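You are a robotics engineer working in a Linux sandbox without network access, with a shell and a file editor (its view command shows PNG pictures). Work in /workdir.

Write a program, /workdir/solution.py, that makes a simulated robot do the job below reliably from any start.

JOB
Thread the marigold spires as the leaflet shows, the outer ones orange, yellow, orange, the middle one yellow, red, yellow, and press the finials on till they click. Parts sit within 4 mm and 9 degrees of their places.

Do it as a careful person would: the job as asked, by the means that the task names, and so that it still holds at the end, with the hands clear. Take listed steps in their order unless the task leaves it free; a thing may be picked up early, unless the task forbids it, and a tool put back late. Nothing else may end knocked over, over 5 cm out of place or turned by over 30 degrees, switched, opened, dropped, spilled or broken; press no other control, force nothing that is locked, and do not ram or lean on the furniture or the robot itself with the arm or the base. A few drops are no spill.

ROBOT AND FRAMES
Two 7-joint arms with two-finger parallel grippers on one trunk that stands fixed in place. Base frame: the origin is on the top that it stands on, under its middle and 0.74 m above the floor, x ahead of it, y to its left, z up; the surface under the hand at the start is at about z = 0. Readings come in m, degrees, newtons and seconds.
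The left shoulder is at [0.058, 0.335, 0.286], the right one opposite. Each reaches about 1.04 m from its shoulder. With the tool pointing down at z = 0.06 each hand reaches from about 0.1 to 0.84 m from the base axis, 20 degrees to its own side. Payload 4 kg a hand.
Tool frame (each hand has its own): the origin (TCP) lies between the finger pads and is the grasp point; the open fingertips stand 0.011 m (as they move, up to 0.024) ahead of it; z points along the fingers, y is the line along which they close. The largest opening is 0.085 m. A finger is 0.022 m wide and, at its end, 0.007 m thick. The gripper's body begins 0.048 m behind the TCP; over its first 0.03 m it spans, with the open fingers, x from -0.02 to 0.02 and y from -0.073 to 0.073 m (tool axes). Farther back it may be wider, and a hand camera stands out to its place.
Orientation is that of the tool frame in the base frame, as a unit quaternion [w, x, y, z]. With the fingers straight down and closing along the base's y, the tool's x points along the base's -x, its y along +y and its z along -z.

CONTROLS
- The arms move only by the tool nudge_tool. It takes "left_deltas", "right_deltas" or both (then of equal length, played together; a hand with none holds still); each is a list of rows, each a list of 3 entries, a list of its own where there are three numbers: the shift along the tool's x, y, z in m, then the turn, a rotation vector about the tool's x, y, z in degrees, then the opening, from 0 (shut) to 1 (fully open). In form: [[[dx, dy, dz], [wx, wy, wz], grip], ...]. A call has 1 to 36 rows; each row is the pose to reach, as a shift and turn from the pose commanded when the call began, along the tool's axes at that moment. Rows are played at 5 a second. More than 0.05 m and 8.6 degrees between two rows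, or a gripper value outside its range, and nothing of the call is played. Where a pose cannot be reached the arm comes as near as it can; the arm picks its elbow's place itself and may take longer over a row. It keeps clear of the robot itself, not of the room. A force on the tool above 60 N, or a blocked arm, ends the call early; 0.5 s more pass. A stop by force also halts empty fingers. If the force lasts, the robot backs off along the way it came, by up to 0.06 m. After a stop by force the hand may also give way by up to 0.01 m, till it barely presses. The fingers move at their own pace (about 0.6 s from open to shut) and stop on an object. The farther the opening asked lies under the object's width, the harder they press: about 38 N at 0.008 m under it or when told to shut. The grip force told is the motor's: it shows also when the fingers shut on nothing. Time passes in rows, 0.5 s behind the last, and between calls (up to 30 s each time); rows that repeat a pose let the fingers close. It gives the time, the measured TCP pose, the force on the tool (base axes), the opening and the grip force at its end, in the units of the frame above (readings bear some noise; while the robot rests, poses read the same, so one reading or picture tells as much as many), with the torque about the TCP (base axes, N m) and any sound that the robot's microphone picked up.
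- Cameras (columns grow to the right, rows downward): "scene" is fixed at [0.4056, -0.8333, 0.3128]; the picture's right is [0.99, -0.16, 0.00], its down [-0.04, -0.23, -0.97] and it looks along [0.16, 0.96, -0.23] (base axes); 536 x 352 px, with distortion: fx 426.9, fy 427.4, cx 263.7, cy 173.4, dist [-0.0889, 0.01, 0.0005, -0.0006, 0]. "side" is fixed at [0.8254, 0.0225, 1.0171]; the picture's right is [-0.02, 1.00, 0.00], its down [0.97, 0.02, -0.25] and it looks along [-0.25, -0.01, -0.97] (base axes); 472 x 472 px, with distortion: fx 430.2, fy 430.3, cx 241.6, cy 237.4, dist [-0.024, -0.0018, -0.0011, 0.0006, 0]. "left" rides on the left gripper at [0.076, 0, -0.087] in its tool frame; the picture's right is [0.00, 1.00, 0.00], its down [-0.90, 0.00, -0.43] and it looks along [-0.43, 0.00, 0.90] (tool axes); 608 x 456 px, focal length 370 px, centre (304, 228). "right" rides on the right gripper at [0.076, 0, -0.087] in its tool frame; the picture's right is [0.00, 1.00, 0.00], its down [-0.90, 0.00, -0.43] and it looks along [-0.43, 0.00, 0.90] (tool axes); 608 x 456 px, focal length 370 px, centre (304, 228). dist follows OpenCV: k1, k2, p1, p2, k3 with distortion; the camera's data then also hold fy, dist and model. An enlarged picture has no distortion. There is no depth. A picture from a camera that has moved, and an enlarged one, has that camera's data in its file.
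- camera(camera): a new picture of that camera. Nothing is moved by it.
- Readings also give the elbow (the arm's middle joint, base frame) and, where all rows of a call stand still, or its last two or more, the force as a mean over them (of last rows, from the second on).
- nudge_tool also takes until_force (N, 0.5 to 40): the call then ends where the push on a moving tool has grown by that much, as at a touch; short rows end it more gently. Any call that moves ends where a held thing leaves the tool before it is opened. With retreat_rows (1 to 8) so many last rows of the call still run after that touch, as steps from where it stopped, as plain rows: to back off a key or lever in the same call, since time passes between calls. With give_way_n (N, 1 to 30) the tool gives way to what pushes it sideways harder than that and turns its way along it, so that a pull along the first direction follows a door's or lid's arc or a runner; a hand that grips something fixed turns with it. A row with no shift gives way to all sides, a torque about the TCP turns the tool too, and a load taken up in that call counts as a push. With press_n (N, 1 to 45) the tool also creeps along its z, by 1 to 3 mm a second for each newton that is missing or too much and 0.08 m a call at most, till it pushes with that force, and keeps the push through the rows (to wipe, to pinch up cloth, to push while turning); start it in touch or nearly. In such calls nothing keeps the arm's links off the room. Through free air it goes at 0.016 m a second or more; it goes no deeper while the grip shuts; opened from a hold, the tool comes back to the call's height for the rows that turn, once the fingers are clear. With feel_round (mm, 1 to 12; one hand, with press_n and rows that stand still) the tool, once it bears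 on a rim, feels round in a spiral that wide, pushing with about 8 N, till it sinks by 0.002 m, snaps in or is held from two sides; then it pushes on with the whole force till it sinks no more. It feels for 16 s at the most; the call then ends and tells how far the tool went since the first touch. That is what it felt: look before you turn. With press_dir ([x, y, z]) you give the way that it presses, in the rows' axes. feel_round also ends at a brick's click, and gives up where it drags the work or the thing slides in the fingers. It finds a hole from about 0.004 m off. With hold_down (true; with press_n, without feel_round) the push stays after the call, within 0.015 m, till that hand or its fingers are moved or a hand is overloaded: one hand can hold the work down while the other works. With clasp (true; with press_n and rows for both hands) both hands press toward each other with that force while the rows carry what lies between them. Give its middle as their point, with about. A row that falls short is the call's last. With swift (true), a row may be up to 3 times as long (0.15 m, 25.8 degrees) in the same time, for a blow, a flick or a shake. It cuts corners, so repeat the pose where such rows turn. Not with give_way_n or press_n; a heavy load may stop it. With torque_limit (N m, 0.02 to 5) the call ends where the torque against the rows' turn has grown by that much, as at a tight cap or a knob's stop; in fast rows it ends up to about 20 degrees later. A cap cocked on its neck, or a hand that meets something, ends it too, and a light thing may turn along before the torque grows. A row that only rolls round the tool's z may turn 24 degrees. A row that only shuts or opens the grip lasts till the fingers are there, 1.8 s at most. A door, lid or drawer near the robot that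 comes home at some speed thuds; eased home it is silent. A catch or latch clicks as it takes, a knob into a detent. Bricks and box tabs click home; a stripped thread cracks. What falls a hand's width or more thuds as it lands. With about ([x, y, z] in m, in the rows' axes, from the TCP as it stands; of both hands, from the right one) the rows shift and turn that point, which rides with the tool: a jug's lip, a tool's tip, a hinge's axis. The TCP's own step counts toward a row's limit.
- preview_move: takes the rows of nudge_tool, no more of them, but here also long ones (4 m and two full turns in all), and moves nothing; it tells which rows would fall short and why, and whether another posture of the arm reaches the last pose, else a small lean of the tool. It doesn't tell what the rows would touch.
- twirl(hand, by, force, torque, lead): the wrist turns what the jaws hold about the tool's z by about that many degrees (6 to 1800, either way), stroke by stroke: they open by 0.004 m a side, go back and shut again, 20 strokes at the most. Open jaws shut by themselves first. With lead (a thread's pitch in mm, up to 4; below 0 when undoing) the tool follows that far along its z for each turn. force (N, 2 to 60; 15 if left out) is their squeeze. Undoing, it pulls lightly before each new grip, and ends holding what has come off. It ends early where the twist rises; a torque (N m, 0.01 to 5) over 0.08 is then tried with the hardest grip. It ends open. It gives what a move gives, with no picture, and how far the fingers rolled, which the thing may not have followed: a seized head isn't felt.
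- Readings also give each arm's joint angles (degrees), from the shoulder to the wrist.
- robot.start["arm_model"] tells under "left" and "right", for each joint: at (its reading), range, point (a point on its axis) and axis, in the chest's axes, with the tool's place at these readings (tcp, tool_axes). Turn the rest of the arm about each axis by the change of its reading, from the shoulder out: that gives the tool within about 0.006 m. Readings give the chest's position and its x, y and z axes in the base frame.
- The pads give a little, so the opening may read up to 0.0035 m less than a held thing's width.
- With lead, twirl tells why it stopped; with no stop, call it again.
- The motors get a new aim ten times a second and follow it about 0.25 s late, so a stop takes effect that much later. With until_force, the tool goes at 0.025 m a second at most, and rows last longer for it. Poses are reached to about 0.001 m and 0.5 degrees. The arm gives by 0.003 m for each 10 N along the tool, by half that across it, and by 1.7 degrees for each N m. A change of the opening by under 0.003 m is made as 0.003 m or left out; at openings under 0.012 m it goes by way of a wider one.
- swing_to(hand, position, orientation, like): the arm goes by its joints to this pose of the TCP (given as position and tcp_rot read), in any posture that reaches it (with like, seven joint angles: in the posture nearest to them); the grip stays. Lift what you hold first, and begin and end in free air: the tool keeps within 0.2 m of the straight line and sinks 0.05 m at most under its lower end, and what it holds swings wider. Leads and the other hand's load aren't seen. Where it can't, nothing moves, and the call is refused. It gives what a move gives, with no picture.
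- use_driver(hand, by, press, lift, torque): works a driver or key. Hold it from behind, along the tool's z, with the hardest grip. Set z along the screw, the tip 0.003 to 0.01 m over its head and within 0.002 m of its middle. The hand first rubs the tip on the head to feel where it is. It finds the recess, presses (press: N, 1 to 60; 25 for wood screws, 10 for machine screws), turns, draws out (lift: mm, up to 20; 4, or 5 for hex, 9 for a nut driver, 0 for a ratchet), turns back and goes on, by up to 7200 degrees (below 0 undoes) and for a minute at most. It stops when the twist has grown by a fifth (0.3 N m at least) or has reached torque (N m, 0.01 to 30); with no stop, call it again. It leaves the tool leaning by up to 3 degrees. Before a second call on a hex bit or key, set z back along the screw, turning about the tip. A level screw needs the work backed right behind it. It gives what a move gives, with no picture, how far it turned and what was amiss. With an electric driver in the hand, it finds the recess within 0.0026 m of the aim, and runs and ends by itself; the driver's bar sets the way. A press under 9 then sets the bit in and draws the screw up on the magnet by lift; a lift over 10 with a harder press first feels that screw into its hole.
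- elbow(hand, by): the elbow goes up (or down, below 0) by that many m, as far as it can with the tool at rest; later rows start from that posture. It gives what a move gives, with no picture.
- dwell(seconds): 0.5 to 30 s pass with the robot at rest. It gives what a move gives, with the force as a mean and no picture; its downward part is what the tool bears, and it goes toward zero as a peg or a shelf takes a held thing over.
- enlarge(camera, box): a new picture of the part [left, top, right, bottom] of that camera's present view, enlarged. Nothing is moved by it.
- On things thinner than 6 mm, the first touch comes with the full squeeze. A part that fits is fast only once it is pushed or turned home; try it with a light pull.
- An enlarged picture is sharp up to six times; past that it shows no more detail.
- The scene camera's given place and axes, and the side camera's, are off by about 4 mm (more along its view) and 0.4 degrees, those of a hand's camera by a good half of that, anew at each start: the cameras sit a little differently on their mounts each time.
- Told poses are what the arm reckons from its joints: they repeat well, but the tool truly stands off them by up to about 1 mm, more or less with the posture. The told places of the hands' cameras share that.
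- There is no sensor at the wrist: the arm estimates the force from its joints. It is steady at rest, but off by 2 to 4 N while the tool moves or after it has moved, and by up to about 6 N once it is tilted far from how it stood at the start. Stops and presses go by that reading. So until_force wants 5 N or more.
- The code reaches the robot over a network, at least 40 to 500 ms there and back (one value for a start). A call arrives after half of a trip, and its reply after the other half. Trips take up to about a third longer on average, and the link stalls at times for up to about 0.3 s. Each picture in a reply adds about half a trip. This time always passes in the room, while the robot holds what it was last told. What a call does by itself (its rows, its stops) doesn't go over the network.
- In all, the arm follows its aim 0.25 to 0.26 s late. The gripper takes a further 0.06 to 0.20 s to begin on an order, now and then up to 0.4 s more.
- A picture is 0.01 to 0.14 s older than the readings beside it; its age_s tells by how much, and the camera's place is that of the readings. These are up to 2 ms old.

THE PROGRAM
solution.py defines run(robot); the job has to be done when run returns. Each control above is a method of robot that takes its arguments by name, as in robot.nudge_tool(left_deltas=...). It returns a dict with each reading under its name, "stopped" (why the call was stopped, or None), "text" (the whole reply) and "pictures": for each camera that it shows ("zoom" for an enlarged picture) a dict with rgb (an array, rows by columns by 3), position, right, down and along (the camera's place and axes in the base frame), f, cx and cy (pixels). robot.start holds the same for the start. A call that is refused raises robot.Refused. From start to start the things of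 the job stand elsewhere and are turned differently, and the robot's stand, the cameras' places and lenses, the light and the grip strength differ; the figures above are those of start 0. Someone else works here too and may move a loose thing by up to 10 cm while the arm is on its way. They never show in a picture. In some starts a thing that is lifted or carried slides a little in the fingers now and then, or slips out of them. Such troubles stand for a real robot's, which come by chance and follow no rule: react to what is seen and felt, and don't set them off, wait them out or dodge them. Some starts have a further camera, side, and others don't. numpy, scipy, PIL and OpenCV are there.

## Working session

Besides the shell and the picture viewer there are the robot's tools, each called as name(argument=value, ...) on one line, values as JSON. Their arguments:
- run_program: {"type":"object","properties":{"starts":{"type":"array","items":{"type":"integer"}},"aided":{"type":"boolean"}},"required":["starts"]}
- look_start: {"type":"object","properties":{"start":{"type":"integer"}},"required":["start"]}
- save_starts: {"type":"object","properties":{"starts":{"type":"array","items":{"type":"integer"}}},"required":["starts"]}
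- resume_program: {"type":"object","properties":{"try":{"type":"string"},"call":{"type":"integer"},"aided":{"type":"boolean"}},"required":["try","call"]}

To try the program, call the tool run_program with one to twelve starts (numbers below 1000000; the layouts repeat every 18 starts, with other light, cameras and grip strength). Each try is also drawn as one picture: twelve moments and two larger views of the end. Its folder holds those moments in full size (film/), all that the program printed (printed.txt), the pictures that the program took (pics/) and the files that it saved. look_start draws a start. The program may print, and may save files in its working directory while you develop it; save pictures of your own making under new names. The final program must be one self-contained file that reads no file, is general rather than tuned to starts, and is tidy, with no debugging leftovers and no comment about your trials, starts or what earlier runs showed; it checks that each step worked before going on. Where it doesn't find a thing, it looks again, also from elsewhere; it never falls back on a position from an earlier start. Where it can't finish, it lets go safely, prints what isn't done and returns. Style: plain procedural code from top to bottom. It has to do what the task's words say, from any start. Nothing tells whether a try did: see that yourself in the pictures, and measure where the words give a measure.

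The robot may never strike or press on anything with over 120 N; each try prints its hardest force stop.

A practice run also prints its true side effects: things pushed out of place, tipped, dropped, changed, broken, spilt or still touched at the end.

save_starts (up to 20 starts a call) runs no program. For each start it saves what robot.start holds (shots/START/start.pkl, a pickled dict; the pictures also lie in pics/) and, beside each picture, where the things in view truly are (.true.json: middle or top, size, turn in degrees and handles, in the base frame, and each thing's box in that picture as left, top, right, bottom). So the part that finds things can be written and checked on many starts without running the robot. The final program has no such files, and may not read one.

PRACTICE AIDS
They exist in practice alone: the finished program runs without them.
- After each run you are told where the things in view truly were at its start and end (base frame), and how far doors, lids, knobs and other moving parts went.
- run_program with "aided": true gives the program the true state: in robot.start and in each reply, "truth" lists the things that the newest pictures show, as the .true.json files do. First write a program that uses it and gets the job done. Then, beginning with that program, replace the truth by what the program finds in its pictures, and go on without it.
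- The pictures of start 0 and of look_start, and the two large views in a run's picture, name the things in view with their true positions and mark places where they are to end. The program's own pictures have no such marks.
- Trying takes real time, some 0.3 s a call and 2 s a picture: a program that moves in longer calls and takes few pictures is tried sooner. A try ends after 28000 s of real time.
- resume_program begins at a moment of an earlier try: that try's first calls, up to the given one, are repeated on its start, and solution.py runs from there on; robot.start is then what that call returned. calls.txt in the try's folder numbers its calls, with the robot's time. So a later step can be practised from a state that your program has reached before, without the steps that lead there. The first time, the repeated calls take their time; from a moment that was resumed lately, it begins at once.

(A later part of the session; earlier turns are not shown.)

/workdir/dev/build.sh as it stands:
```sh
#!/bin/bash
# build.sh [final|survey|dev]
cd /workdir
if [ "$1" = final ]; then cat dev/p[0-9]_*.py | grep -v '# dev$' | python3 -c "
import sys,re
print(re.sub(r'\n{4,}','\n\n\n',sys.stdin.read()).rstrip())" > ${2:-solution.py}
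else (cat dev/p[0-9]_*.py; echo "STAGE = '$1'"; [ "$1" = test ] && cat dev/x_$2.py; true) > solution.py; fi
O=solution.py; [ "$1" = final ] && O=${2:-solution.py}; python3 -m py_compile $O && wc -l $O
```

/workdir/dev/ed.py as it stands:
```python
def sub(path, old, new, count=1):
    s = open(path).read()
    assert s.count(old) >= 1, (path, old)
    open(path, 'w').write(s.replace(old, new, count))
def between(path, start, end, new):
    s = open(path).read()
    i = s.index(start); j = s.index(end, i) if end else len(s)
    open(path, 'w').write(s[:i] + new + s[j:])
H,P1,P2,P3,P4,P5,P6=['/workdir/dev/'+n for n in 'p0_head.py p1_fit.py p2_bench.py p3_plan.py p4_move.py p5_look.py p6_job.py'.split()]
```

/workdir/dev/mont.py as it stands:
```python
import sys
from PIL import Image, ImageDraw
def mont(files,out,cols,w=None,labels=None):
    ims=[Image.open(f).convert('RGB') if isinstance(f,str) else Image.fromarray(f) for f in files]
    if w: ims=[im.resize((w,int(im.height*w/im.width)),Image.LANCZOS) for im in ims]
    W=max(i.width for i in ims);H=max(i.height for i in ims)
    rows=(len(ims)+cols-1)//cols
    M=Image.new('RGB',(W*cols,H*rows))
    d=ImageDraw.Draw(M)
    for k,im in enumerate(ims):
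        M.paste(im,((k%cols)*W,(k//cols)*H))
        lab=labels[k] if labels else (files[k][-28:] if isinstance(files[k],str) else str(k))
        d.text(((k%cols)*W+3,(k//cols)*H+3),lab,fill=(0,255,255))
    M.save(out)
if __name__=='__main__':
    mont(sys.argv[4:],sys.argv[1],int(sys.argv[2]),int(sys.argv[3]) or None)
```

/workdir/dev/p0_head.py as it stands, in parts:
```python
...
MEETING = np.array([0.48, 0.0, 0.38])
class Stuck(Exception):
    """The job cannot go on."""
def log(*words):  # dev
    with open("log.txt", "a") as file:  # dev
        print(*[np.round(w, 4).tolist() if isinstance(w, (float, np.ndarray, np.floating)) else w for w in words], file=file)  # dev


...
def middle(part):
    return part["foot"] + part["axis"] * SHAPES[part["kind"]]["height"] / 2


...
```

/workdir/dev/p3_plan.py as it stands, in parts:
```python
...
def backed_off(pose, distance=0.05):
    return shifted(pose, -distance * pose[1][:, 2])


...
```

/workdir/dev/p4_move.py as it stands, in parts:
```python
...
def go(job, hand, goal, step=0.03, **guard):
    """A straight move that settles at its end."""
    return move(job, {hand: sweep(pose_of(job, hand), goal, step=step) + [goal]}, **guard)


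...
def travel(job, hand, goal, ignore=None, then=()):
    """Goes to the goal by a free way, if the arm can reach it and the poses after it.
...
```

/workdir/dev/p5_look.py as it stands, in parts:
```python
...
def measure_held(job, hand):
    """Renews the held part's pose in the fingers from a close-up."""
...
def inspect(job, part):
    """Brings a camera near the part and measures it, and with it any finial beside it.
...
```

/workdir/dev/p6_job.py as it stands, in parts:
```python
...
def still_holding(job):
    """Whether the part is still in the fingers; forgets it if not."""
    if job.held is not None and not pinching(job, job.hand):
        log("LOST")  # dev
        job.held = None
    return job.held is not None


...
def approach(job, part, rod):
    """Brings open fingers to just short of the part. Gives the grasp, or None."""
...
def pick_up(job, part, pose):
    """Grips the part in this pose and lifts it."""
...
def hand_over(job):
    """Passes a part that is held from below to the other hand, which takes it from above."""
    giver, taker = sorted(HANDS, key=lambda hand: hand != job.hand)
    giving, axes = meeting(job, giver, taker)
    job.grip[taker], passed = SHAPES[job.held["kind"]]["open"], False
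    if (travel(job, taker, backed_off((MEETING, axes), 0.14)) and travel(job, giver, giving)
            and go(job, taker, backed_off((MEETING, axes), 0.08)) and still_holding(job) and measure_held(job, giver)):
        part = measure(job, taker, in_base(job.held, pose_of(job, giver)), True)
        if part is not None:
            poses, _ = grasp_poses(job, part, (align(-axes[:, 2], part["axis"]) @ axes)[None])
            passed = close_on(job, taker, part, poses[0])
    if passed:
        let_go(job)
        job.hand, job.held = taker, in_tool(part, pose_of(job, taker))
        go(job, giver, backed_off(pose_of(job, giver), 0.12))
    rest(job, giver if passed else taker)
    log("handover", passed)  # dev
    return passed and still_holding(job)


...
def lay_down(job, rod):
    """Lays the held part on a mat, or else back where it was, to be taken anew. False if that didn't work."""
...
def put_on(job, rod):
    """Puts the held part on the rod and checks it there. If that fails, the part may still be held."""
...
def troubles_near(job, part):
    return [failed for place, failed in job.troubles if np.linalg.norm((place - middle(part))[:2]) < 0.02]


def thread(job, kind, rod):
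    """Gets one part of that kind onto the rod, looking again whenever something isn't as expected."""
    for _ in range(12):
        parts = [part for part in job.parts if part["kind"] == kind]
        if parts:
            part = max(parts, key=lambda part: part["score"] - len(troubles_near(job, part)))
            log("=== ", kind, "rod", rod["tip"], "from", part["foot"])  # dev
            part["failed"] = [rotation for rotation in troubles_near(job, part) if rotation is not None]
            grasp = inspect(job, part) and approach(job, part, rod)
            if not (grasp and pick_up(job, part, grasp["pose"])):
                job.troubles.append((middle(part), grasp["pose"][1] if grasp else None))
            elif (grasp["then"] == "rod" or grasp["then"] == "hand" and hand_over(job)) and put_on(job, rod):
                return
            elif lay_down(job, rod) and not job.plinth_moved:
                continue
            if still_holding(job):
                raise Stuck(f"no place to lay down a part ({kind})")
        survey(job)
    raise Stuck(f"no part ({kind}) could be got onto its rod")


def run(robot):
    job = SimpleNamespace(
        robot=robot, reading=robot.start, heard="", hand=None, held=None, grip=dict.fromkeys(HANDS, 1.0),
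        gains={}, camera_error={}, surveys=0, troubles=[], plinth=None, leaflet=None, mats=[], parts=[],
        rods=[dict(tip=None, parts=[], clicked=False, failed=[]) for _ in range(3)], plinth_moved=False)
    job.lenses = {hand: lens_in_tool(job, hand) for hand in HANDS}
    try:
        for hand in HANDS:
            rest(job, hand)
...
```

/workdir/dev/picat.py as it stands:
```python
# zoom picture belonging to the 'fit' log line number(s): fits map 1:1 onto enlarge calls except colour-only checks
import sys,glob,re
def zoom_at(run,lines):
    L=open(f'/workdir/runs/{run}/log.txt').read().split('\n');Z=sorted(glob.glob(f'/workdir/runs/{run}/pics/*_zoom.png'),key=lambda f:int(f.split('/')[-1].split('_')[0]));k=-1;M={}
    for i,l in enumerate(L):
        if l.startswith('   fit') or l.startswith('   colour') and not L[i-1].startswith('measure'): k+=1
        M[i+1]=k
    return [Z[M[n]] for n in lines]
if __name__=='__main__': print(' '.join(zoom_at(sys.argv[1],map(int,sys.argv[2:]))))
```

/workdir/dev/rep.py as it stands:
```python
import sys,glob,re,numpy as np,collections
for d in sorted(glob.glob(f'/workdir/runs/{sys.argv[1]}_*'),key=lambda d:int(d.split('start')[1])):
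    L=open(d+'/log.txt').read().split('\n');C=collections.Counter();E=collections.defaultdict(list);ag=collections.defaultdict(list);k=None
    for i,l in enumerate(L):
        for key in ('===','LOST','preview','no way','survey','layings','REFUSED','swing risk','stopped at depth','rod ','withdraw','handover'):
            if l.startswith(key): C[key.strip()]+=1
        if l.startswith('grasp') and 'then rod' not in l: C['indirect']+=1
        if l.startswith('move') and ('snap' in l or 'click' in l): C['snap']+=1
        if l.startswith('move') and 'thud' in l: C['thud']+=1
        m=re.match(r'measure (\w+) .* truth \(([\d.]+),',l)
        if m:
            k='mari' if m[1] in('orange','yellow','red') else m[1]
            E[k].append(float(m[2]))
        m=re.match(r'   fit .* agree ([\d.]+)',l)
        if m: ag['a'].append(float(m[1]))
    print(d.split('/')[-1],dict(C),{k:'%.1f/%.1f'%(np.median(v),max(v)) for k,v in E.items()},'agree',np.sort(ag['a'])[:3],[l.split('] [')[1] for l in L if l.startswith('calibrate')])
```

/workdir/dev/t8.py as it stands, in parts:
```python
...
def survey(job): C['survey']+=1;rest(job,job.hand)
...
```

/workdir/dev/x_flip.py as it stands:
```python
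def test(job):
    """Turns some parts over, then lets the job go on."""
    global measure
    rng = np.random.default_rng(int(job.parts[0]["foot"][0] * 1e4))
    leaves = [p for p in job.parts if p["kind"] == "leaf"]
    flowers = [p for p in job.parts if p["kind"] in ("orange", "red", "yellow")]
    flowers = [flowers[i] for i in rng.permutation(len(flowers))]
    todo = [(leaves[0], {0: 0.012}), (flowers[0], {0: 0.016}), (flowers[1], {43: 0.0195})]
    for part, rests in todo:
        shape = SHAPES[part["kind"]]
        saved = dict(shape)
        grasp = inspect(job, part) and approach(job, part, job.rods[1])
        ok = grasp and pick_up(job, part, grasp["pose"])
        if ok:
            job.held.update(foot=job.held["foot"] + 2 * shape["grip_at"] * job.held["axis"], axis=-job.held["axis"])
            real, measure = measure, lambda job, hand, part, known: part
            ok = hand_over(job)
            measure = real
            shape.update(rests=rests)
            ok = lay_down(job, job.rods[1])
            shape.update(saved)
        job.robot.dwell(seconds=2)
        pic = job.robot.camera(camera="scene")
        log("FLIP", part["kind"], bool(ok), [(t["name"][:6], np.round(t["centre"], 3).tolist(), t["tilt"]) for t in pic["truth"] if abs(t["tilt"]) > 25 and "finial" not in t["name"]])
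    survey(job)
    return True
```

```bash
cd /workdir; for s in 0 13 28; do echo "--- $s"; grep -nE "^(FLIP|===|grasp|layings|survey|LOST|no way|preview|handover|REFUSED|withdraw)" runs/020_start$s/log.txt | cut -c1-170 | grep -v "slant 0 then rod" | awk '{k=$1; sub(/^[0-9]+:/,"",k); if (k==p && (k=="survey"||k=="no")) next; p=k; print}' | tail -42; done
```

```text
--- 0
1029:layings []
1030:layings []
1035:===  orange rod [0.4771, 0.1327, 0.15] from [0.2427, -0.2135, 0.008]
1047:grasp left slant 180 then hand cost 13.9268 z [-0.7243, -0.0258, -0.689] x [0.6885, 0.0245, -0.7248]
1055:REFUSED right [0.4134, -0.2464, 0.3416] [-16.0, 21.0, 3.0, 94.0, -39.0, 96.0, -30.0] it found no way there; nothing moved
1056:REFUSED right [0.42, -0.2, 0.36] [21.0, 10.0, 0.0, 86.0, 0.0, 84.0, -21.0] it found no way there; nothing moved
1057:withdraw straight up
1059:REFUSED right [0.42, -0.2, 0.36] [21.0, 10.0, 0.0, 86.0, 0.0, 84.0, -21.0] it found no way there; nothing moved
1060:no way right [0.48, -0.14, 0.38]
1061:handover False
1062:layings []
1063:layings []
1068:===  orange rod [0.4771, 0.1327, 0.15] from [0.2408, -0.2133, 0.008]
1080:grasp left slant 180 then hand cost 13.9181 z [-0.7258, -0.027, -0.6874] x [0.687, 0.0255, -0.7263]
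1088:REFUSED right [0.4134, -0.2464, 0.3416] [-16.0, 21.0, 3.0, 94.0, -39.0, 96.0, -7.0] it found no way there; nothing moved
1089:REFUSED right [0.42, -0.2, 0.36] [21.0, 10.0, 0.0, 86.0, 0.0, 84.0, -21.0] it found no way there; nothing moved
1090:withdraw straight up
1092:REFUSED right [0.42, -0.2, 0.36] [21.0, 10.0, 0.0, 86.0, 0.0, 84.0, -21.0] it found no way there; nothing moved
1093:no way right [0.48, -0.14, 0.38]
1094:handover False
1095:layings []
1096:layings []
1101:===  orange rod [0.4771, 0.1327, 0.15] from [0.2415, -0.2137, 0.008]
1113:grasp left slant 180 then hand cost 14.0549 z [-0.7192, -0.031, -0.6941] x [0.6935, 0.0299, -0.7199]
1122:REFUSED right [0.48, -0.14, 0.38] [-15.0, 35.0, 0.0, 107.0, -78.0, 99.0, -37.0] it found no way there; nothing moved
1123:REFUSED right [0.42, -0.2, 0.36] [21.0, 10.0, 0.0, 86.0, 0.0, 84.0, -21.0] it found no way there; nothing moved
1124:withdraw straight up
1126:REFUSED right [0.42, -0.2, 0.36] [21.0, 10.0, 0.0, 86.0, 0.0, 84.0, -21.0] it found no way there; nothing moved
1127:no way right [0.48, -0.14, 0.38]
1129:handover False
1130:layings []
1131:layings []
1136:===  orange rod [0.4771, 0.1327, 0.15] from [0.2415, -0.2148, 0.008]
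1148:grasp left slant 180 then hand cost 13.9121 z [-0.7181, -0.0208, -0.6956] x [0.6953, 0.0201, -0.7184]
1156:REFUSED right [0.4113, -0.246, 0.3369] [-17.0, 21.0, 2.0, 95.0, -39.0, 95.0, -8.0] it found no way there; nothing moved
1157:REFUSED right [0.42, -0.2, 0.36] [21.0, 10.0, 0.0, 86.0, 0.0, 84.0, -21.0] it found no way there; nothing moved
1158:withdraw straight up
1160:REFUSED right [0.42, -0.2, 0.36] [21.0, 10.0, 0.0, 86.0, 0.0, 84.0, -21.0] it found no way there; nothing moved
1161:no way right [0.48, -0.14, 0.38]
1162:handover False
1163:layings []
1164:layings []
--- 13
24:survey [('yellow', [0.812, 0.337], 0.97), ('red', [0.765, 0.435], 0.97), ('yellow', [0.867, 0.28], 0.96), ('yellow', [0.642, 0.28], 0.96), ('yellow', [0.697, 0.337], 0
97:handover True
98:layings [(-1.1, [0.34, -0.08, 0.021], [-0.0, 0.0, 1.0]), (-1.1, [0.34, -0.08, 0.021], [0.0, -0.0, 1.0]), (-0.9, [0.34, -0.08, 0.021], [0.0, -0.0, 1.0])]
105:FLIP leaf True [('leaf r', [0.342, -0.081, 0.016], 180)]
118:grasp left slant 24 then rod cost 5.1106 z [0.3227, -0.2476, -0.9135] x [-0.7248, 0.5561, -0.4067]
142:handover True
143:layings [(-2.1, [0.265, -0.076, 0.024], [0.0, 0.0, 1.0]), (-2.0, [0.265, -0.076, 0.024], [0.0, 0.0, 1.0]), (-2.0, [0.265, -0.076, 0.024], [0.0, 0.0, 1.0])]
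150:FLIP yellow True [('leaf r', [0.342, -0.081, 0.016], 180), ('yellow', [0.265, -0.075, 0.024], 180)]
163:grasp left slant 12 then rod cost 2.0022 z [0.1649, 0.1266, -0.9781] x [-0.776, -0.5955, -0.2079]
187:handover True
188:layings []
189:layings []
192:no way right [0.8122, 0.3373, 0.0765]
195:FLIP yellow False [('leaf r', [0.342, -0.081, 0.016], 180), ('yellow', [0.265, -0.075, 0.024], 180), ('yellow', [0.425, -0.2, 0.35], 179)]
215:survey [('yellow', [0.645, 0.282], 0.97), ('red', [0.767, 0.437], 0.97), ('orange', [0.702, 0.225], 0.97), ('yellow', [0.7, 0.337], 0.97), ('orange', [0.757, 0.17], 0
216:===  leaf rod [0.5448, 0.016, 0.15] from [0.335, -0.265, 0.008]
256:===  leaf rod [0.5359, 0.1006, 0.15] from [0.3175, 0.0125, 0.008]
296:===  leaf rod [0.5271, 0.1851, 0.15] from [0.345, -0.08, 0.008]
310:grasp right slant 180 then hand cost 12.0738 z [0.002, 0.0014, -1.0] x [0.9436, 0.3312, 0.0023]
343:handover True
365:===  orange rod [0.5405, 0.0159, 0.15] from [0.7025, 0.225, 0.008]
405:===  yellow rod [0.532, 0.1006, 0.15] from [0.645, 0.2825, 0.008]
450:===  orange rod [0.5247, 0.1838, 0.15] from [0.7575, 0.17, 0.008]
461:grasp left slant 12 then rod cost 1.4771 z [0.0271, -0.2061, -0.9781] x [-0.1277, 0.9698, -0.2079]
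490:===  yellow rod [0.5406, 0.0145, 0.15] from [0.7, 0.3375, 0.008]
535:===  red rod [0.5326, 0.0987, 0.15] from [0.7675, 0.4375, 0.008]
545:grasp left slant 12 then rod cost 1.0823 z [0.1266, -0.1649, -0.9781] x [-0.5955, 0.776, -0.2079]
574:===  yellow rod [0.5248, 0.1837, 0.15] from [0.2625, -0.0725, 0.008]
584:grasp left slant 180 then hand cost 12.0433 z [-0.0077, -0.0124, -0.9999] x [0.7301, 0.6831, -0.0141]
617:handover True
618:layings [(-1.0, [0.32, -0.095, 0.024], [0.0, 0.0, 1.0]), (-1.0, [0.32, -0.095, 0.024], [0.0, -0.0, 1.0]), (-1.0, [0.32, -0.095, 0.024], [0.0, -0.0, 1.0])]
625:===  yellow rod [0.5248, 0.1837, 0.15] from [0.3202, -0.095, 0.008]
668:===  orange rod [0.5405, 0.0141, 0.15] from [0.7575, 0.2825, 0.008]
728:survey [('orange', [0.815, 0.225], 0.96), ('finial', [0.39, -0.205], 0.78), ('finial', [0.407, -0.09], 0.77), ('finial', [0.505, -0.058], 0.67)]
--- 28
768:layings []
769:layings []
774:===  orange rod [0.6185, 0.0628, 0.15] from [0.3975, -0.2651, 0.008]
783:grasp left slant 180 then hand cost 12.1571 z [0.0112, 0.0105, -0.9999] x [0.6845, -0.729, -0.0]
791:REFUSED right [0.4128, -0.2467, 0.3422] [-17.0, 21.0, 2.0, 94.0, -39.0, 96.0, -8.0] it found no way there; nothing moved
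792:REFUSED right [0.42, -0.2, 0.36] [21.0, 10.0, 0.0, 86.0, 0.0, 84.0, -21.0] it found no way there; nothing moved
793:withdraw straight up
795:REFUSED right [0.42, -0.2, 0.36] [21.0, 10.0, 0.0, 86.0, 0.0, 84.0, -21.0] it found no way there; nothing moved
796:no way right [0.48, -0.14, 0.38]
797:handover False
798:layings []
799:layings []
804:===  orange rod [0.6185, 0.0628, 0.15] from [0.3974, -0.2658, 0.008]
813:grasp left slant 180 then hand cost 12.1382 z [0.0037, 0.0109, -0.9999] x [0.6594, -0.7518, -0.0057]
821:REFUSED right [0.4128, -0.2467, 0.3422] [-17.0, 21.0, 2.0, 94.0, -39.0, 96.0, -15.0] it found no way there; nothing moved
822:REFUSED right [0.42, -0.2, 0.36] [21.0, 10.0, 0.0, 86.0, 0.0, 84.0, -21.0] it found no way there; nothing moved
823:withdraw straight up
825:REFUSED right [0.42, -0.2, 0.36] [21.0, 10.0, 0.0, 86.0, 0.0, 84.0, -21.0] it found no way there; nothing moved
826:no way right [0.48, -0.14, 0.38]
827:handover False
828:layings []
829:layings []
834:===  orange rod [0.6185, 0.0628, 0.15] from [0.3977, -0.2665, 0.008]
843:grasp left slant 180 then hand cost 12.0874 z [-0.0007, 0.007, -1.0] x [0.6835, -0.7299, -0.0056]
851:REFUSED right [0.4128, -0.2467, 0.3422] [-17.0, 21.0, 2.0, 94.0, -39.0, 96.0, -8.0] it found no way there; nothing moved
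852:REFUSED right [0.42, -0.2, 0.36] [21.0, 10.0, 0.0, 86.0, 0.0, 84.0, -21.0] it found no way there; nothing moved
853:withdraw straight up
855:REFUSED right [0.42, -0.2, 0.36] [21.0, 10.0, 0.0, 86.0, 0.0, 84.0, -21.0] it found no way there; nothing moved
856:no way right [0.48, -0.14, 0.38]
857:handover False
858:layings []
859:layings []
864:===  orange rod [0.6185, 0.0628, 0.15] from [0.3974, -0.2668, 0.008]
873:grasp left slant 180 then hand cost 12.1711 z [0.0016, 0.0138, -0.9999] x [0.7204, -0.6935, -0.0085]
881:REFUSED right [0.4128, -0.2467, 0.3422] [-17.0, 21.0, 2.0, 94.0, -39.0, 96.0, -23.0] it found no way there; nothing moved
882:REFUSED right [0.42, -0.2, 0.36] [21.0, 10.0, 0.0, 86.0, 0.0, 84.0, -21.0] it found no way there; nothing moved
883:withdraw straight up
885:REFUSED right [0.42, -0.2, 0.36] [21.0, 10.0, 0.0, 86.0, 0.0, 84.0, -21.0] it found no way there; nothing moved
886:no way right [0.48, -0.14, 0.38]
887:handover False
888:layings []
889:layings []
```

```bash
cd /workdir; sed -n '590,626p' runs/020_start13/log.txt | cut -c1-200; grep -nE "^(FLIP|===|grasp|layings|survey|LOST|no way|preview|handover|withdraw)" runs/020_start28/log.txt | cut -c1-200 | grep -v "slant 0 then rod" | head -42
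```

```text
move left 4 [0.2659, -0.0753, 0.0364] err [0.0, -0.2, 0.4] 0.0 F [1.1, 0.6, 2.7] 0.0444 22.8 [63, 41, 0, 104, 1, 35, -107] eo=0.01  t=772
move left 3 [0.2659, -0.0755, 0.0768] err [-0.4, 0.1, -0.1] 0.0 F [0.8, -1.4, -1.7] 0.0444 22.3 [63, 36, 0, 103, 1, 41, -107] eo=0.01  t=773
swing right [0.4101, -0.2467, 0.3388] err [-0.1, 0.2, -0.5] dq [4, 14, 1, 12, -39, 4, -51] off [0, 0, 1, 0, 0, 1, 1] dt=3.6  t=777
swing right [0.48, -0.14, 0.38] err [-0.0, -0.2, -0.3] dq [4, 14, 0, 13, -39, 3, -52] off [-1, 0, 0, 0, 1, 0, 0] dt=3.6  t=780
move right 2 [0.48, -0.14, 0.38] err [-0.1, -0.3, -0.2] 0.4 F [-2.7, -0.9, 1.9] 0.064 0.1 [-16, 36, 0, 107, -77, 100, -81] eo=0.01  t=782
move left 2 [0.2655, -0.0753, 0.13] err [0.1, -0.9, 0.3] 0.0 F [1.5, 0.0, -2.5] 0.0444 22.2 [63, 31, 0, 100, 0, 49, -106] eo=0.01  t=783
swing left [0.2537, -0.0442, 0.1905] err [0.6, 0.0, -0.2] dq [-29, 1, 0, 5, -47, 19, 58] off [-1, 0, -1, 0, 1, 0, 0] dt=4.2  t=787
swing left [0.4802, -0.0053, 0.3798] err [0.3, 0.8, 0.1] dq [-28, 2, 1, 5, -48, 19, 58] off [-1, 0, 0, 0, 1, 0, 0] dt=3.8  t=791
move left 2 [0.4802, -0.0053, 0.3798] err [-0.1, -0.5, -0.1] 0.2 F [4.3, 0.2, -1.7] 0.0444 22.3 [3, 34, 0, 110, -92, 88, 9] eo=0.00  t=792
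move right 4 [0.48, -0.08, 0.38] err [-0.1, 0.5, 0.3] 0.2 F [-1.2, -2.0, 1.6] 0.064 0.2 [-10, 34, -3, 109, -83, 93, -81] eo=0.01  t=794
   fit [0.4797, -0.0026, 0.3806] [0.0031, -1.0, 0.0063] petals 1.00 agree 0.99 painted 1.00
measure yellow [0.4797, -0.0186, 0.3807] tilt 89.6 az -90 truth (1.1, [0.7, -0.6, 0.7], 90)
   colour 0.66
held [-0.9631, 0.3186, -3.1308] [-0.0002, 0.009, 1.0]
   fit [0.4783, -0.0018, 0.3798] [0.0099, -0.9999, 0.0083] petals 0.87 agree 0.94 painted 1.00
measure yellow [0.4785, -0.0178, 0.3799] tilt 89.5 az -89 truth (0.6, [-0.5, 0.2, -0.1], 90)
   colour 0.94
move right 2 [0.4829, -0.0631, 0.3843] err [0.1, 0.1, -0.1] 0.4 F [-2.3, -2.9, 2.6] 0.064 0.0 [-8, 34, -4, 108, -84, 92, -83] eo=0.01  t=796
move right 7 [0.4826, -0.0281, 0.384] err [-0.3, 0.3, 0.4] 0.5 F [-1.2, -2.2, 2.3] 0.064 0.1 [-5, 34, -5, 108, -87, 88, -83] eo=0.02  t=798
   fit [0.4787, -0.0007, 0.3803] [0.0032, -0.9999, 0.0104] petals 0.83 agree 0.96 painted 1.00
measure yellow [0.4787, -0.0167, 0.3804] tilt 89.4 az -90 truth (1.4, [-0.3, 1.3, 0.4], 90)
   colour 0.81
move right 4 [0.4823, -0.0278, 0.3844] err [0.3, -0.5, -0.2] 0.2 F [-1.7, -1.9, 2.3] 0.0444 22.9 [-5, 34, -5, 108, -87, 88, -83] eo=0.02  t=800
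move left 4 [0.4801, -0.0058, 0.3797] err [0.0, 0.0, -0.1] 0.0 F [4.4, 1.1, -1.1] 0.0644 0.1 [3, 34, 0, 110, -92, 88, 9] eo=0.00  t=802
move left 6 [0.4805, 0.1142, 0.3796] err [-0.4, -0.1, 0.2] 0.2 F [5.4, -1.9, -3.1] 0.0644 0.1 [-9, 35, 6, 108, -81, 100, 9] eo=0.01  t=804
swing left [0.4069, 0.2317, 0.3416] err [0.3, 0.7, 0.0] dq [-6, -14, -3, -13, 40, -5, 6] off [0, 0, 2, 0, 0, 1, 1] dt=3.0  t=807
swing left [0.4, 0.46, 0.4] err [-0.0, 0.3, 0.0] dq [-6, -14, -5, -13, 40, -6, 4] off [2, 0, 3, 0, 0, 0, 1] dt=3.0  t=810
handover True
layings [(-1.0, [0.32, -0.095, 0.024], [0.0, 0.0, 1.0]), (-1.0, [0.32, -0.095, 0.024], [0.0, -0.0, 1.0]), (-1.0, [0.32, -0.095, 0.024], [0.0, -0.0, 1.0])]
swing right [0.2915, -0.0398, 0.187] err [-0.1, -0.1, -0.0] dq [23, -7, 3, 5, 43, -24, 96] off [-2, 0, -2, 0, 1, 0, 0] dt=7.1  t=817
swing right [0.3253, -0.0976, 0.13] err [-0.3, 0.0, 0.3] dq [25, -7, 4, 5, 42, -24, 96] off [0, 0, 1, 1, 0, 0, 1] dt=6.2  t=824
move right 3 [0.3253, -0.0976, 0.0751] err [0.0, 0.4, -0.0] 0.3 F [-0.7, -0.4, 0.1] 0.0444 23.1 [40, 28, 0, 122, 0, 30, 110] eo=0.01  t=825
move right 8 [0.3253, -0.0976, 0.0351] err [0.0, -0.1, -0.3] 0.3 F [-0.4, -1.1, 0.4] 0.0444 22.8 [41, 34, 0, 124, 0, 22, 109] eo=0.01  t=828
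move right 4 [0.3253, -0.0977, 0.0348] err [0.2, -0.2, 0.0] 0.0 F [-0.5, -1.3, 0.4] 0.0644 0.1 [41, 34, 0, 124, 0, 22, 109] eo=0.01  t=830
move right 3 [0.3253, -0.098, 0.0848] err [-0.4, 0.2, -0.4] 0.1 F [-0.9, 0.0, -1.2] 0.0644 0.1 [42, 26, 1, 122, -1, 31, 110] eo=0.00  t=831
===  yellow rod [0.5248, 0.1837, 0.15] from [0.3202, -0.095, 0.008]
move right 3 [0.3202, -0.095, 0.144] err [0.6, -0.8, 0.5] 0.3 F [-0.6, -1.0, -0.7] 0.0644 0.0 [42, 19, 0, 118, 0, 43, 108] eo=0.00  t=832
24:survey [('red', [0.75, 0.322], 0.97), ('orange', [0.795, 0.15], 0.97), ('yellow', [0.69, 0.27], 0.97), ('orange', [0.742, 0.21], 0.97), ('yellow', [0.855, 0.202], 0.97), ('yellow', [0.802, 0.262], 
93:handover True
94:layings [(-1.3, [0.361, -0.077, 0.02], [-0.0, 0.0, 1.0]), (-1.3, [0.361, -0.077, 0.02], [-0.0, 0.0, 1.0]), (-1.3, [0.361, -0.077, 0.02], [0.0, -0.0, 1.0])]
101:FLIP leaf True [('leaf r', [0.361, -0.078, 0.016], 180)]
115:grasp left slant 12 then rod cost 2.0057 z [-0.0, -0.2079, -0.9781] x [0.0, 0.9781, -0.2079]
139:handover True
140:layings [(-2.3, [0.395, -0.266, 0.024], [0.0, 0.0, 1.0]), (-2.3, [0.395, -0.266, 0.024], [0.0, 0.0, 1.0]), (-2.3, [0.472, -0.192, 0.024], [-0.0, 0.0, 1.0])]
147:FLIP orange True [('leaf r', [0.361, -0.078, 0.016], 180), ('orange', [0.396, -0.266, 0.024], 180)]
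163:grasp left slant -12 then rod cost 4.2643 z [0.2079, -0.0, -0.9781] x [0.9781, -0.0, 0.2079]
187:handover True
188:layings []
189:layings []
192:preview right [0.8015, 0.2592, 0.0749] right hand would fall short: row 2, 3, 4, 5, 6, 7, 8, 9, 10 (row 2: joint 4 at its end (1 is at the shoulder); short by 0.01 m and 0.0 degrees; no clear post
194:preview right [0.8015, 0.2592, 0.0749] right hand would fall short: row 2, 3, 4, 5, 6, 7, 8, 9, 10 (row 2: joint 4 at its end (1 is at the shoulder); short by 0.01 m and 0.0 degrees; no clear post
195:FLIP yellow False [('leaf r', [0.361, -0.078, 0.016], 180), ('orange', [0.396, -0.266, 0.024], 180), ('yellow', [0.598, 0.09, 0.292], 168)]
216:survey [('red', [0.75, 0.322], 0.97), ('orange', [0.395, -0.263], 0.97), ('yellow', [0.612, 0.207], 0.97), ('orange', [0.68, 0.157], 0.97), ('orange', [0.795, 0.15], 0.97), ('yellow', [0.69, 0.27]
217:===  leaf rod [0.4865, -0.0375, 0.15] from [0.285, -0.255, 0.008]
238:LOST
262:survey [('yellow', [0.69, 0.267], 0.98), ('orange', [0.795, 0.147], 0.97), ('yellow', [0.612, 0.205], 0.97), ('red', [0.752, 0.32], 0.97), ('orange', [0.397, -0.263], 0.97), ('yellow', [0.855, 0.2
263:===  leaf rod [0.4907, -0.0453, 0.15] from [0.365, -0.0775, 0.008]
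293:survey [('red', [0.752, 0.32], 0.97), ('yellow', [0.69, 0.27], 0.97), ('orange', [0.795, 0.147], 0.97), ('yellow', [0.612, 0.205], 0.97), ('yellow', [0.855, 0.2], 0.97), ('orange', [0.395, -0.263]
294:===  leaf rod [0.491, -0.0418, 0.15] from [0.3275, -0.1475, 0.008]
306:grasp left slant 180 then hand cost 12.08 z [0.0066, 0.0074, -1.0] x [0.9984, 0.0554, 0.007]
339:handover True
361:===  leaf rod [0.5561, 0.0128, 0.15] from [0.2275, -0.14, 0.008]
405:===  leaf rod [0.6212, 0.0675, 0.15] from [0.29, -0.2625, 0.008]
445:===  orange rod [0.4871, -0.0424, 0.15] from [0.795, 0.1475, 0.008]
459:grasp left slant -12 then rod cost 3.023 z [0.2061, -0.0271, -0.9781] x [0.9698, -0.1277, 0.2079]
490:===  yellow rod [0.5523, 0.0098, 0.15] from [0.69, 0.27, 0.008]
530:===  orange rod [0.6185, 0.0628, 0.15] from [0.395, -0.2625, 0.008]
543:grasp left slant 180 then hand cost 12.3831 z [-0.004, 0.0188, -0.9998] x [0.8377, -0.546, -0.0136]
553:withdraw straight up
556:no way right [0.48, -0.14, 0.38]
557:handover False
558:layings []
559:layings []
564:===  orange rod [0.6185, 0.0628, 0.15] from [0.3965, -0.2658, 0.008]
573:grasp left slant 180 then hand cost 12.1697 z [-0.0052, 0.0101, -0.9999] x [0.7662, -0.6425, -0.0105]
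583:withdraw straight up
586:no way right [0.48, -0.14, 0.38]
587:handover False
588:layings []
```

```bash
cd /workdir; cat > dev/e56.py <<'E'
from ed import *
sub(P6,'''    if (travel(job, taker, backed_off((MEETING, axes), 0.14)) and travel(job, giver, giving)
            and go(job, taker, backed_off((MEETING, axes), 0.08)) and still_holding(job) and measure_held(job, giver)):
''','''    if (travel(job, giver, backed_off(giving, 0.07)) and travel(job, taker, backed_off((MEETING, axes), 0.14))
            and go(job, giver, giving) and go(job, taker, backed_off((MEETING, axes), 0.08))
            and still_holding(job) and measure_held(job, giver)):
''')
between(P6,'def thread(job','def run(robot','''def thread(job, kind, rod):
    """Gets one part of that kind onto the rod, looking again whenever something isn't as expected."""
    for _ in range(12):
        parts = [part for part in job.parts if part["kind"] == kind]
        if parts:
            part = max(parts, key=lambda part: part["score"] - len(troubles_near(job, part)))
            log("=== ", kind, "rod", rod["tip"], "from", part["foot"])  # dev
            part["failed"] = [rotation for rotation in troubles_near(job, part) if rotation is not None]
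            grasp = inspect(job, part) and approach(job, part, rod)
            then = grasp and pick_up(job, part, grasp["pose"]) and grasp["then"]
            if (then == "rod" or then == "hand" and hand_over(job)) and put_on(job, rod):
                return
            if then != "mat":
                job.troubles.append((middle(part), grasp["pose"][1] if grasp else None))
            if lay_down(job, rod) and not job.plinth_moved:
                continue
            if still_holding(job):
                raise Stuck(f"no place to lay down a part ({kind})")
        survey(job)
    raise Stuck(f"no part ({kind}) could be got onto its rod")


''')
sub('/workdir/dev/x_flip.py','(flowers[1], {43: 0.0195})','(flowers[1], {30: 0.021, 20: 0.02, 0: 0.016})')
E
cd dev; python3 e56.py; cd ..; dev/build.sh test flip
```

```text
1568 solution.py
```

run_program(starts=[0,28], aided=true)

```text
start 0: the program ran to its end; ended at 1119 s after 748 calls; force stops 0; side effects: none; picture: runs/021_start0/film.png
truly, at the start (base frame, m): teak plinth middle [0.487, 0.048, 0.075], turned 97.0 degrees; leaf ring middle [0.309, -0.185, 0.016], turned 81.0 degrees; leaf ring middle [0.478, -0.229, 0.016], turned -139.0 degrees; leaf ring middle [0.271, -0.092, 0.014], turned -61.0 degrees; orange silk marigold middle [0.725, 0.098, 0.024], turned 128.0 degrees; yellow silk marigold middle [0.851, 0.197, 0.024], turned 168.0 degrees; orange silk marigold middle [0.788, 0.147, 0.024], turned -152.0 degrees; yellow silk marigold middle [0.801, 0.26, 0.024], turned -112.0 degrees; red silk marigold middle [0.752, 0.323, 0.024], turned -72.0 degrees; yellow silk marigold middle [0.626, 0.224, 0.024], turned -32.0 degrees; orange silk marigold middle [0.676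, 0.161, 0.024], turned 8.0 degrees; yellow silk marigold middle [0.689, 0.273, 0.024], turned 48.0 degrees; orange silk marigold middle [0.738, 0.21, 0.024], turned 88.0 degrees; brass finial middle [0.314, -0.289, 0.018], turned -161.0 degrees; brass finial middle [0.409, -0.254, 0.018], turned 133.0 degrees; brass finial middle [0.452, -0.156, 0.018], turned -109.0 degrees
truly, at the end (base frame, m): teak plinth middle [0.487, 0.048, 0.075], turned 97.0 degrees; leaf ring middle [0.496, -0.036, 0.036], turned 74.0 degrees; leaf ring middle [0.487, 0.048, 0.036], turned 144.0 degrees; leaf ring middle [0.476, 0.132, 0.036], turned -61.0 degrees; orange silk marigold middle [0.497, -0.036, 0.06], turned 134.0 degrees; yellow silk marigold middle [0.486, 0.049, 0.124], turned -104.0 degrees; orange silk marigold middle [0.476, 0.132, 0.06], turned 179.0 degrees; yellow silk marigold middle [0.496, -0.035, 0.092], turned -114.0 degrees; red silk marigold middle [0.486, 0.048, 0.092], turned -63.0 degrees; yellow silk marigold middle [0.487, 0.048, 0.06], turned -24.0 degrees; orange silk marigold middle [0.477, 0.133, 0.124], turned -28.0 degrees; yellow silk marigold middle [0.476, 0.133, 0.092], turned 23.0 degrees; orange silk marigold middle [0.496, -0.037, 0.124], turned 79.0 degrees; brass finial middle [0.496, -0.036, 0.162], turned 140.0 degrees; brass finial middle [0.487, 0.048, 0.162], turned -165.0 degrees; brass finial middle [0.477, 0.133, 0.162], turned -168.0 degrees
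end t=1119 surveys 2 troubles 0

start 28: the program ran to its end; ended at 1409 s after 876 calls; force stops 0; side effects: none; picture: runs/021_start28/film.png
truly, at the start (base frame, m): teak plinth middle [0.553, 0.01, 0.075], turned -141.0 degrees; leaf ring middle [0.283, -0.259, 0.016], turned -170.0 degrees; leaf ring middle [0.221, -0.142, 0.014], turned 37.0 degrees; leaf ring middle [0.489, -0.224, 0.016], turned 130.0 degrees; orange silk marigold middle [0.733, 0.095, 0.024], turned 130.0 degrees; yellow silk marigold middle [0.854, 0.199, 0.024], turned 170.0 degrees; orange silk marigold middle [0.793, 0.147, 0.024], turned -150.0 degrees; yellow silk marigold middle [0.802, 0.259, 0.024], turned -110.0 degrees; red silk marigold middle [0.75, 0.32, 0.024], turned -70.0 degrees; yellow silk marigold middle [0.611, 0.204, 0.024], turned 145.0 degrees; orange silk marigold middle [0.681, 0.156, 0.024], turned 10.0 degrees; yellow silk marigold middle [0.69, 0.268, 0.024], turned 50.0 degrees; orange silk marigold middle [0.742, 0.207, 0.024], turned 90.0 degrees; brass finial middle [0.414, -0.363, 0.01], turned 145.0 degrees; brass finial middle [0.402, -0.192, 0.019], turned -63.0 degrees; brass finial middle [0.424, -0.148, 0.018], turned 172.0 degrees
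truly, at the end (base frame, m): teak plinth middle [0.553, 0.01, 0.075], turned -141.0 degrees; leaf ring middle [0.553, 0.01, 0.036], turned -153.0 degrees; leaf ring middle [0.619, 0.063, 0.036], turned 52.0 degrees; leaf ring middle [0.486, -0.044, 0.036], turned 163.0 degrees; orange silk marigold middle [0.486, -0.044, 0.06], turned 141.0 degrees; yellow silk marigold middle [0.618, 0.063, 0.092], turned -67.0 degrees; orange silk marigold middle [0.619, 0.063, 0.124], turned 24.0 degrees; yellow silk marigold middle [0.486, -0.043, 0.092], turned -122.0 degrees; red silk marigold middle [0.552, 0.01, 0.092], turned -63.0 degrees; yellow silk marigold middle [0.552, 0.01, 0.124], turned -104.0 degrees; orange silk marigold middle [0.62, 0.063, 0.06], turned 13.0 degrees; yellow silk marigold middle [0.552, 0.011, 0.06], turned 40.0 degrees; orange silk marigold middle [0.486, -0.043, 0.124], turned 90.0 degrees; brass finial middle [0.619, 0.063, 0.162], turned 33.0 degrees; brass finial middle [0.487, -0.044, 0.162], turned -126.0 degrees; brass finial middle [0.553, 0.01, 0.162], turned 147.0 degrees
end t=1409 surveys 4 troubles 3
```

```bash
cd /workdir; python3 dev/rep.py 021 | cut -c1-330; for s in 0 28; do echo "--- $s"; grep -nE "^(FLIP|===|grasp|layings|survey|LOST|no way|preview|handover|REFUSED|withdraw)" runs/021_start$s/log.txt | cut -c1-130 | grep -vE "slant -?(0|12) then rod" | grep -vE "^[0-9]+:=== +(orange|yellow|red)"; done
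```

```text
021_start0 {'survey': 2, 'handover': 6, 'layings': 3, '===': 15, 'rod': 15, 'indirect': 3, 'snap': 3, 'withdraw': 1} {'finial': '1.7/2.4', 'leaf': '1.2/1.9', 'mari': '1.3/2.7'} agree [0.72 0.75 0.76] ['0.3243, -1.0848, 4.1163] miss 0.1959', '-1.4543, -1.2237, -0.3546] miss 0.1204']
021_start28 {'survey': 4, 'handover': 6, 'layings': 5, '===': 18, 'indirect': 3, 'rod': 16, 'snap': 3} {'leaf': '1.3/1.8', 'mari': '1.1/3.7', 'finial': '1.2/2.9'} agree [0.08 0.66 0.69] ['1.616, -0.8531, -0.2151] miss 0.1889', '0.7151, 0.4195, 0.2712] miss 0.2475']
--- 0
23:survey [('red', [0.752, 0.325], 0.97), ('yellow', [0.802, 0.26], 0.97), ('orange', [0.675, 0.16], 0.97), ('yellow', [0.625, 0.2
99:handover True
100:layings [(-1.4, [0.347, -0.086, 0.02], [0.0, 0.0, 1.0]), (-1.4, [0.389, -0.159, 0.02], [0.0, 0.0, 1.0]), (-1.4, [0.24, -0.205,
107:FLIP leaf True [('leaf r', [0.347, -0.088, 0.016], 180)]
143:handover True
144:layings [(-1.6, [0.389, -0.159, 0.025], [0.0, -0.0, 1.0]), (-1.5, [0.389, -0.159, 0.025], [0.0, 0.0, 1.0]), (-1.5, [0.389, -0.
151:FLIP red True [('leaf r', [0.347, -0.088, 0.016], 180), ('red si', [0.389, -0.158, 0.024], 180)]
167:grasp left slant -24 then rod cost 6.9072 z [0.4033, -0.0531, -0.9135] x [0.9057, -0.1192, 0.4067]
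192:handover True
193:layings [(8.1, [0.24, -0.205, 0.029], [0.0, 0.34, 0.94]), (8.3, [0.24, -0.205, 0.029], [0.17, 0.3, 0.94]), (10.0, [0.24, -0.20
200:FLIP yellow True [('leaf r', [0.347, -0.088, 0.016], 180), ('yellow', [0.24, -0.209, 0.024], 180), ('red si', [0.389, -0.158, 
222:survey [('yellow', [0.625, 0.225], 0.97), ('orange', [0.725, 0.097], 0.97), ('orange', [0.787, 0.147], 0.97), ('yellow', [0.80
223:===  leaf rod [0.4976, -0.0367, 0.15] from [0.3075, -0.185, 0.008]
264:===  leaf rod [0.4887, 0.0478, 0.15] from [0.3475, -0.0875, 0.008]
274:grasp right slant 180 then hand cost 12.0708 z [-0.003, 0.0041, -1.0] x [0.9174, -0.3978, -0.0044]
308:handover True
330:===  leaf rod [0.4798, 0.1324, 0.15] from [0.2725, -0.095, 0.008]
546:grasp left slant 180 then hand cost 12.1129 z [0.0054, -0.0051, -1.0] x [-0.8491, -0.5283, -0.0019]
580:handover True
694:grasp left slant 180 then hand cost 12.07 z [-0.0128, 0.0006, -0.9999] x [0.9046, -0.4262, -0.0118]
728:handover True
791:===  finial rod [0.497, -0.036, 0.15] from [0.31, -0.2875, 0.008]
803:grasp right slant 48 then rod cost 8.3675 z [-0.418, 0.475, -0.7744] x [-0.346, 0.7049, 0.6192]
840:===  finial rod [0.4862, 0.0467, 0.15] from [0.41, -0.2525, 0.008]
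850:grasp right slant 72 then rod cost 6.1977 z [0.1356, 0.2053, -0.9693] x [0.5344, 0.8087, 0.246]
884:===  finial rod [0.4773, 0.1327, 0.15] from [0.4306, -0.1557, 0.0177]
885:withdraw straight up
899:grasp right slant 48 then rod cost 6.0037 z [-0.6262, -0.0336, -0.7789] x [-0.772, 0.1665, 0.6135]
--- 28
24:survey [('red', [0.75, 0.322], 0.98), ('orange', [0.68, 0.157], 0.97), ('yellow', [0.802, 0.262], 0.97), ('orange', [0.795, 0.1
94:handover True
95:layings [(-1.3, [0.399, -0.263, 0.02], [-0.0, 0.0, 1.0]), (-1.3, [0.399, -0.263, 0.02], [-0.0, 0.0, 1.0]), (-1.2, [0.352, -0.07
105:FLIP leaf True [('leaf r', [0.4, -0.264, 0.016], 180)]
142:handover True
143:layings [(-2.4, [0.352, -0.077, 0.025], [-0.0, 0.0, 1.0]), (-2.4, [0.352, -0.077, 0.025], [-0.0, 0.0, 1.0]), (-2.4, [0.352, -0
150:FLIP yellow True [('leaf r', [0.4, -0.264, 0.016], 180), ('yellow', [0.352, -0.077, 0.024], 180)]
165:grasp left slant 24 then rod cost 5.1748 z [0.3758, 0.1557, -0.9135] x [-0.844, -0.3496, -0.4067]
190:handover True
191:layings [(-0.5, [0.624, 0.211, 0.03], [-0.5, 0.0, 0.87]), (0.4, [0.624, 0.211, 0.03], [-0.43, -0.25, 0.87]), (0.5, [0.471, -0.
200:FLIP yellow True [('leaf r', [0.4, -0.264, 0.016], 180), ('yellow', [0.634, 0.211, 0.024], 180), ('yellow', [0.352, -0.077, 0.
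222:survey [('red', [0.75, 0.322], 0.97), ('yellow', [0.69, 0.27], 0.97), ('orange', [0.732, 0.097], 0.97), ('orange', [0.742, 0.2
223:===  leaf rod [0.4865, -0.0375, 0.15] from [0.285, -0.255, 0.008]
255:survey [('yellow', [0.69, 0.267], 0.98), ('yellow', [0.802, 0.26], 0.97), ('red', [0.752, 0.32], 0.97), ('orange', [0.735, 0.0
256:===  leaf rod [0.4907, -0.0453, 0.15] from [0.405, -0.2625, 0.008]
270:grasp left slant 180 then hand cost 12.347 z [0.0073, 0.0068, -1.0] x [0.7713, -0.6365, 0.0013]
304:handover True
326:===  leaf rod [0.5558, 0.0093, 0.15] from [0.3425, -0.175, 0.008]
367:===  leaf rod [0.6209, 0.0639, 0.15] from [0.2275, -0.1425, 0.008]
627:grasp left slant 180 then hand cost 12.0799 z [-0.0083, 0.0099, -0.9999] x [0.9758, -0.2185, -0.0103]
661:handover True
662:layings [(-0.8, [0.47, -0.188, 0.024], [0.0, 0.0, 1.0]), (-0.7, [0.396, -0.265, 0.025], [0.0, -0.0, 1.0]), (-0.7, [0.396, -0.2
748:layings [(-2.8, [0.642, 0.194, 0.024], [0.0, 0.0, 1.0]), (-2.8, [0.642, 0.194, 0.024], [0.0, 0.0, 1.0]), (-2.8, [0.642, 0.194,
775:survey [('orange', [0.642, 0.195], 0.97), ('orange', [0.742, 0.21], 0.97), ('yellow', [0.35, -0.075], 0.95), ('finial', [0.42,
826:grasp left slant 180 then hand cost 12.1346 z [0.0022, -0.004, -1.0] x [0.9605, -0.2784, 0.0033]
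860:handover True
922:===  finial rod [0.4861, -0.0435, 0.15] from [0.4, -0.1925, 0.008]
936:grasp left slant 48 then rod cost 3.1686 z [-0.471, -0.3777, -0.7971] x [-0.6219, -0.4987, 0.6038]
974:===  finial rod [0.5533, 0.0107, 0.15] from [0.4218, -0.127, 0.0173]
988:grasp right slant 60 then rod cost 6.1435 z [-0.0343, 0.451, -0.8919] x [-0.0676, 0.8893, 0.4523]
1026:===  finial rod [0.6185, 0.0627, 0.15] from [0.42, -0.3575, 0.008]
1037:grasp right slant 72 then rod cost 6.7661 z [0.1466, 0.2045, -0.9678] x [0.5637, 0.7867, 0.2516]
```

```bash
cd /workdir; sed -n '728,750p' runs/021_start28/log.txt | cut -c1-190; python3 dev/picat.py 021_start28 $(grep -n "rod agree" runs/021_start28/log.txt | awk -F: '$1>728 && $1<748{print $1}')
```

```text
   colour 0.93
grasp left slant 12 then rod cost 1.9504 z [0.1266, -0.1649, -0.9781] x [-0.5955, 0.776, -0.2079]
move left 2 [0.7883, 0.1526, 0.0688] err [0.4, 0.2, -0.2] 0.2 F [-0.8, 0.6, 2.4] 0.0635 0.0 [12, 69, 8, 32, -16, 70, -133] eo=0.01  t=976
move left 7 [0.7927, 0.1469, 0.0346] err [-0.7, 0.0, -0.3] 0.6 F [-0.4, 0.7, 1.5] 0.0635 0.2 [13, 72, 8, 32, -17, 67, -133] eo=0.01  t=978
   fit [0.7928, 0.1464, 0.0078] [0.006, -0.009, 0.9999] petals 1.00 agree 0.99 painted 1.00
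measure orange [0.7929, 0.1462, 0.0238] tilt 0.6 az -56 truth (0.8, [-0.1, -0.8, -0.2], 0)
   colour 0.86
move left 4 [0.792, 0.1469, 0.0343] err [0.1, 0.1, 0.7] 0.1 F [-0.8, 1.1, 1.9] 0.0445 34.4 [13, 72, 8, 32, -16, 67, -133] eo=0.01  t=980
move left 3 [0.7921, 0.147, 0.075] err [0.3, -0.1, -0.1] 0.0 F [0.9, 0.8, 0.3] 0.0445 35.0 [13, 70, 8, 30, -16, 72, -134] eo=0.01  t=981
move left 4 [0.7081, 0.1686, 0.22] err [0.7, 0.0, -0.6] 0.2 F [-1.1, -0.3, 1.2] 0.0445 35.0 [14, 47, 9, 52, -15, 73, -133] eo=0.02  t=983
swing left [0.5368, -0.0351, 0.22] err [0.4, -0.2, 0.1] dq [19, -7, -9, 14, 4, -4, 20] off [0, 0, 0, 1, 0, 0, 1] dt=2.0  t=985
move left 2 [0.5368, -0.0351, 0.214] err [0.1, 0.1, 0.1] 0.1 F [-0.6, 1.7, 1.1] 0.0445 34.3 [32, 40, 0, 68, -12, 68, -112] eo=0.00  t=987
   fit [0.5365, -0.0362, 0.1867] [0.0042, -0.0123, 0.9999] petals 1.00 agree 0.99 painted 1.00
measure orange [0.5365, -0.0364, 0.2027] tilt 0.7 az -71 truth (0.7, [-0.5, -0.4, -0.3], 0)
   colour 0.86
held [4.451, -0.4886, 27.0786] [-0.2182, 0.0119, -0.9758]
   fit [0.486, -0.0431, 0.1354] rod agree 1.96 steep 1.1
move left 5 [0.4372, -0.0239, 0.2128] err [0.1, 0.1, -0.0] 0.3 F [-0.5, -0.4, 1.9] 0.0445 34.2 [37, 28, 0, 89, -12, 57, -115] eo=0.00  t=993
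   fit [0.4857, -0.0434, 0.1504] rod agree 2.44 steep 1.1
rod [0.4861, -0.0434, 0.1433] moved [-0.0969, -0.1509, -6.7059] miss [0.196, 2.0167, 0.3598, 1.8704]
layings [(-2.8, [0.642, 0.194, 0.024], [0.0, 0.0, 1.0]), (-2.8, [0.642, 0.194, 0.024], [0.0, 0.0, 1.0]), (-2.8, [0.642, 0.194, 0.024], [-0.0, 0.0, 1.0])]
swing left [0.6429, 0.1925, 0.22] err [-0.1, -0.5, 0.4] dq [-19, 25, 0, -48, 21, 39, 160] off [-1, 0, -1, 1, 1, 0, 0] dt=10.6  t=1004
move left 5 [0.6429, 0.1925, 0.0759] err [0.3, 0.1, 0.2] 0.1 F [-0.7, -2.2, 1.9] 0.0445 34.6 [17, 59, -1, 55, 10, 76, 42] eo=0.01  t=1010
/workdir/runs/021_start28/pics/660_zoom.png /workdir/runs/021_start28/pics/662_zoom.png
```

```bash
cd /workdir; python3 dev/mont.py dev/m1.png 2 500 runs/021_start28/pics/660_zoom.png runs/021_start28/pics/662_zoom.png; grep -h "rod agree" runs/019*/log.txt runs/02[01]*/log.txt | awk '{z=$4; sub(/\]/,"",z); printf "%.3f\n", z}' | sort | uniq -c
```

```text
      1 0.135
      1 0.142
      1 0.144
      4 0.145
      5 0.146
      3 0.147
     14 0.148
     28 0.149
     96 0.150
     31 0.151
     21 0.152
     27 0.153
     14 0.154
     18 0.155
      9 0.156
      8 0.157
      4 0.158
      1 0.159
```

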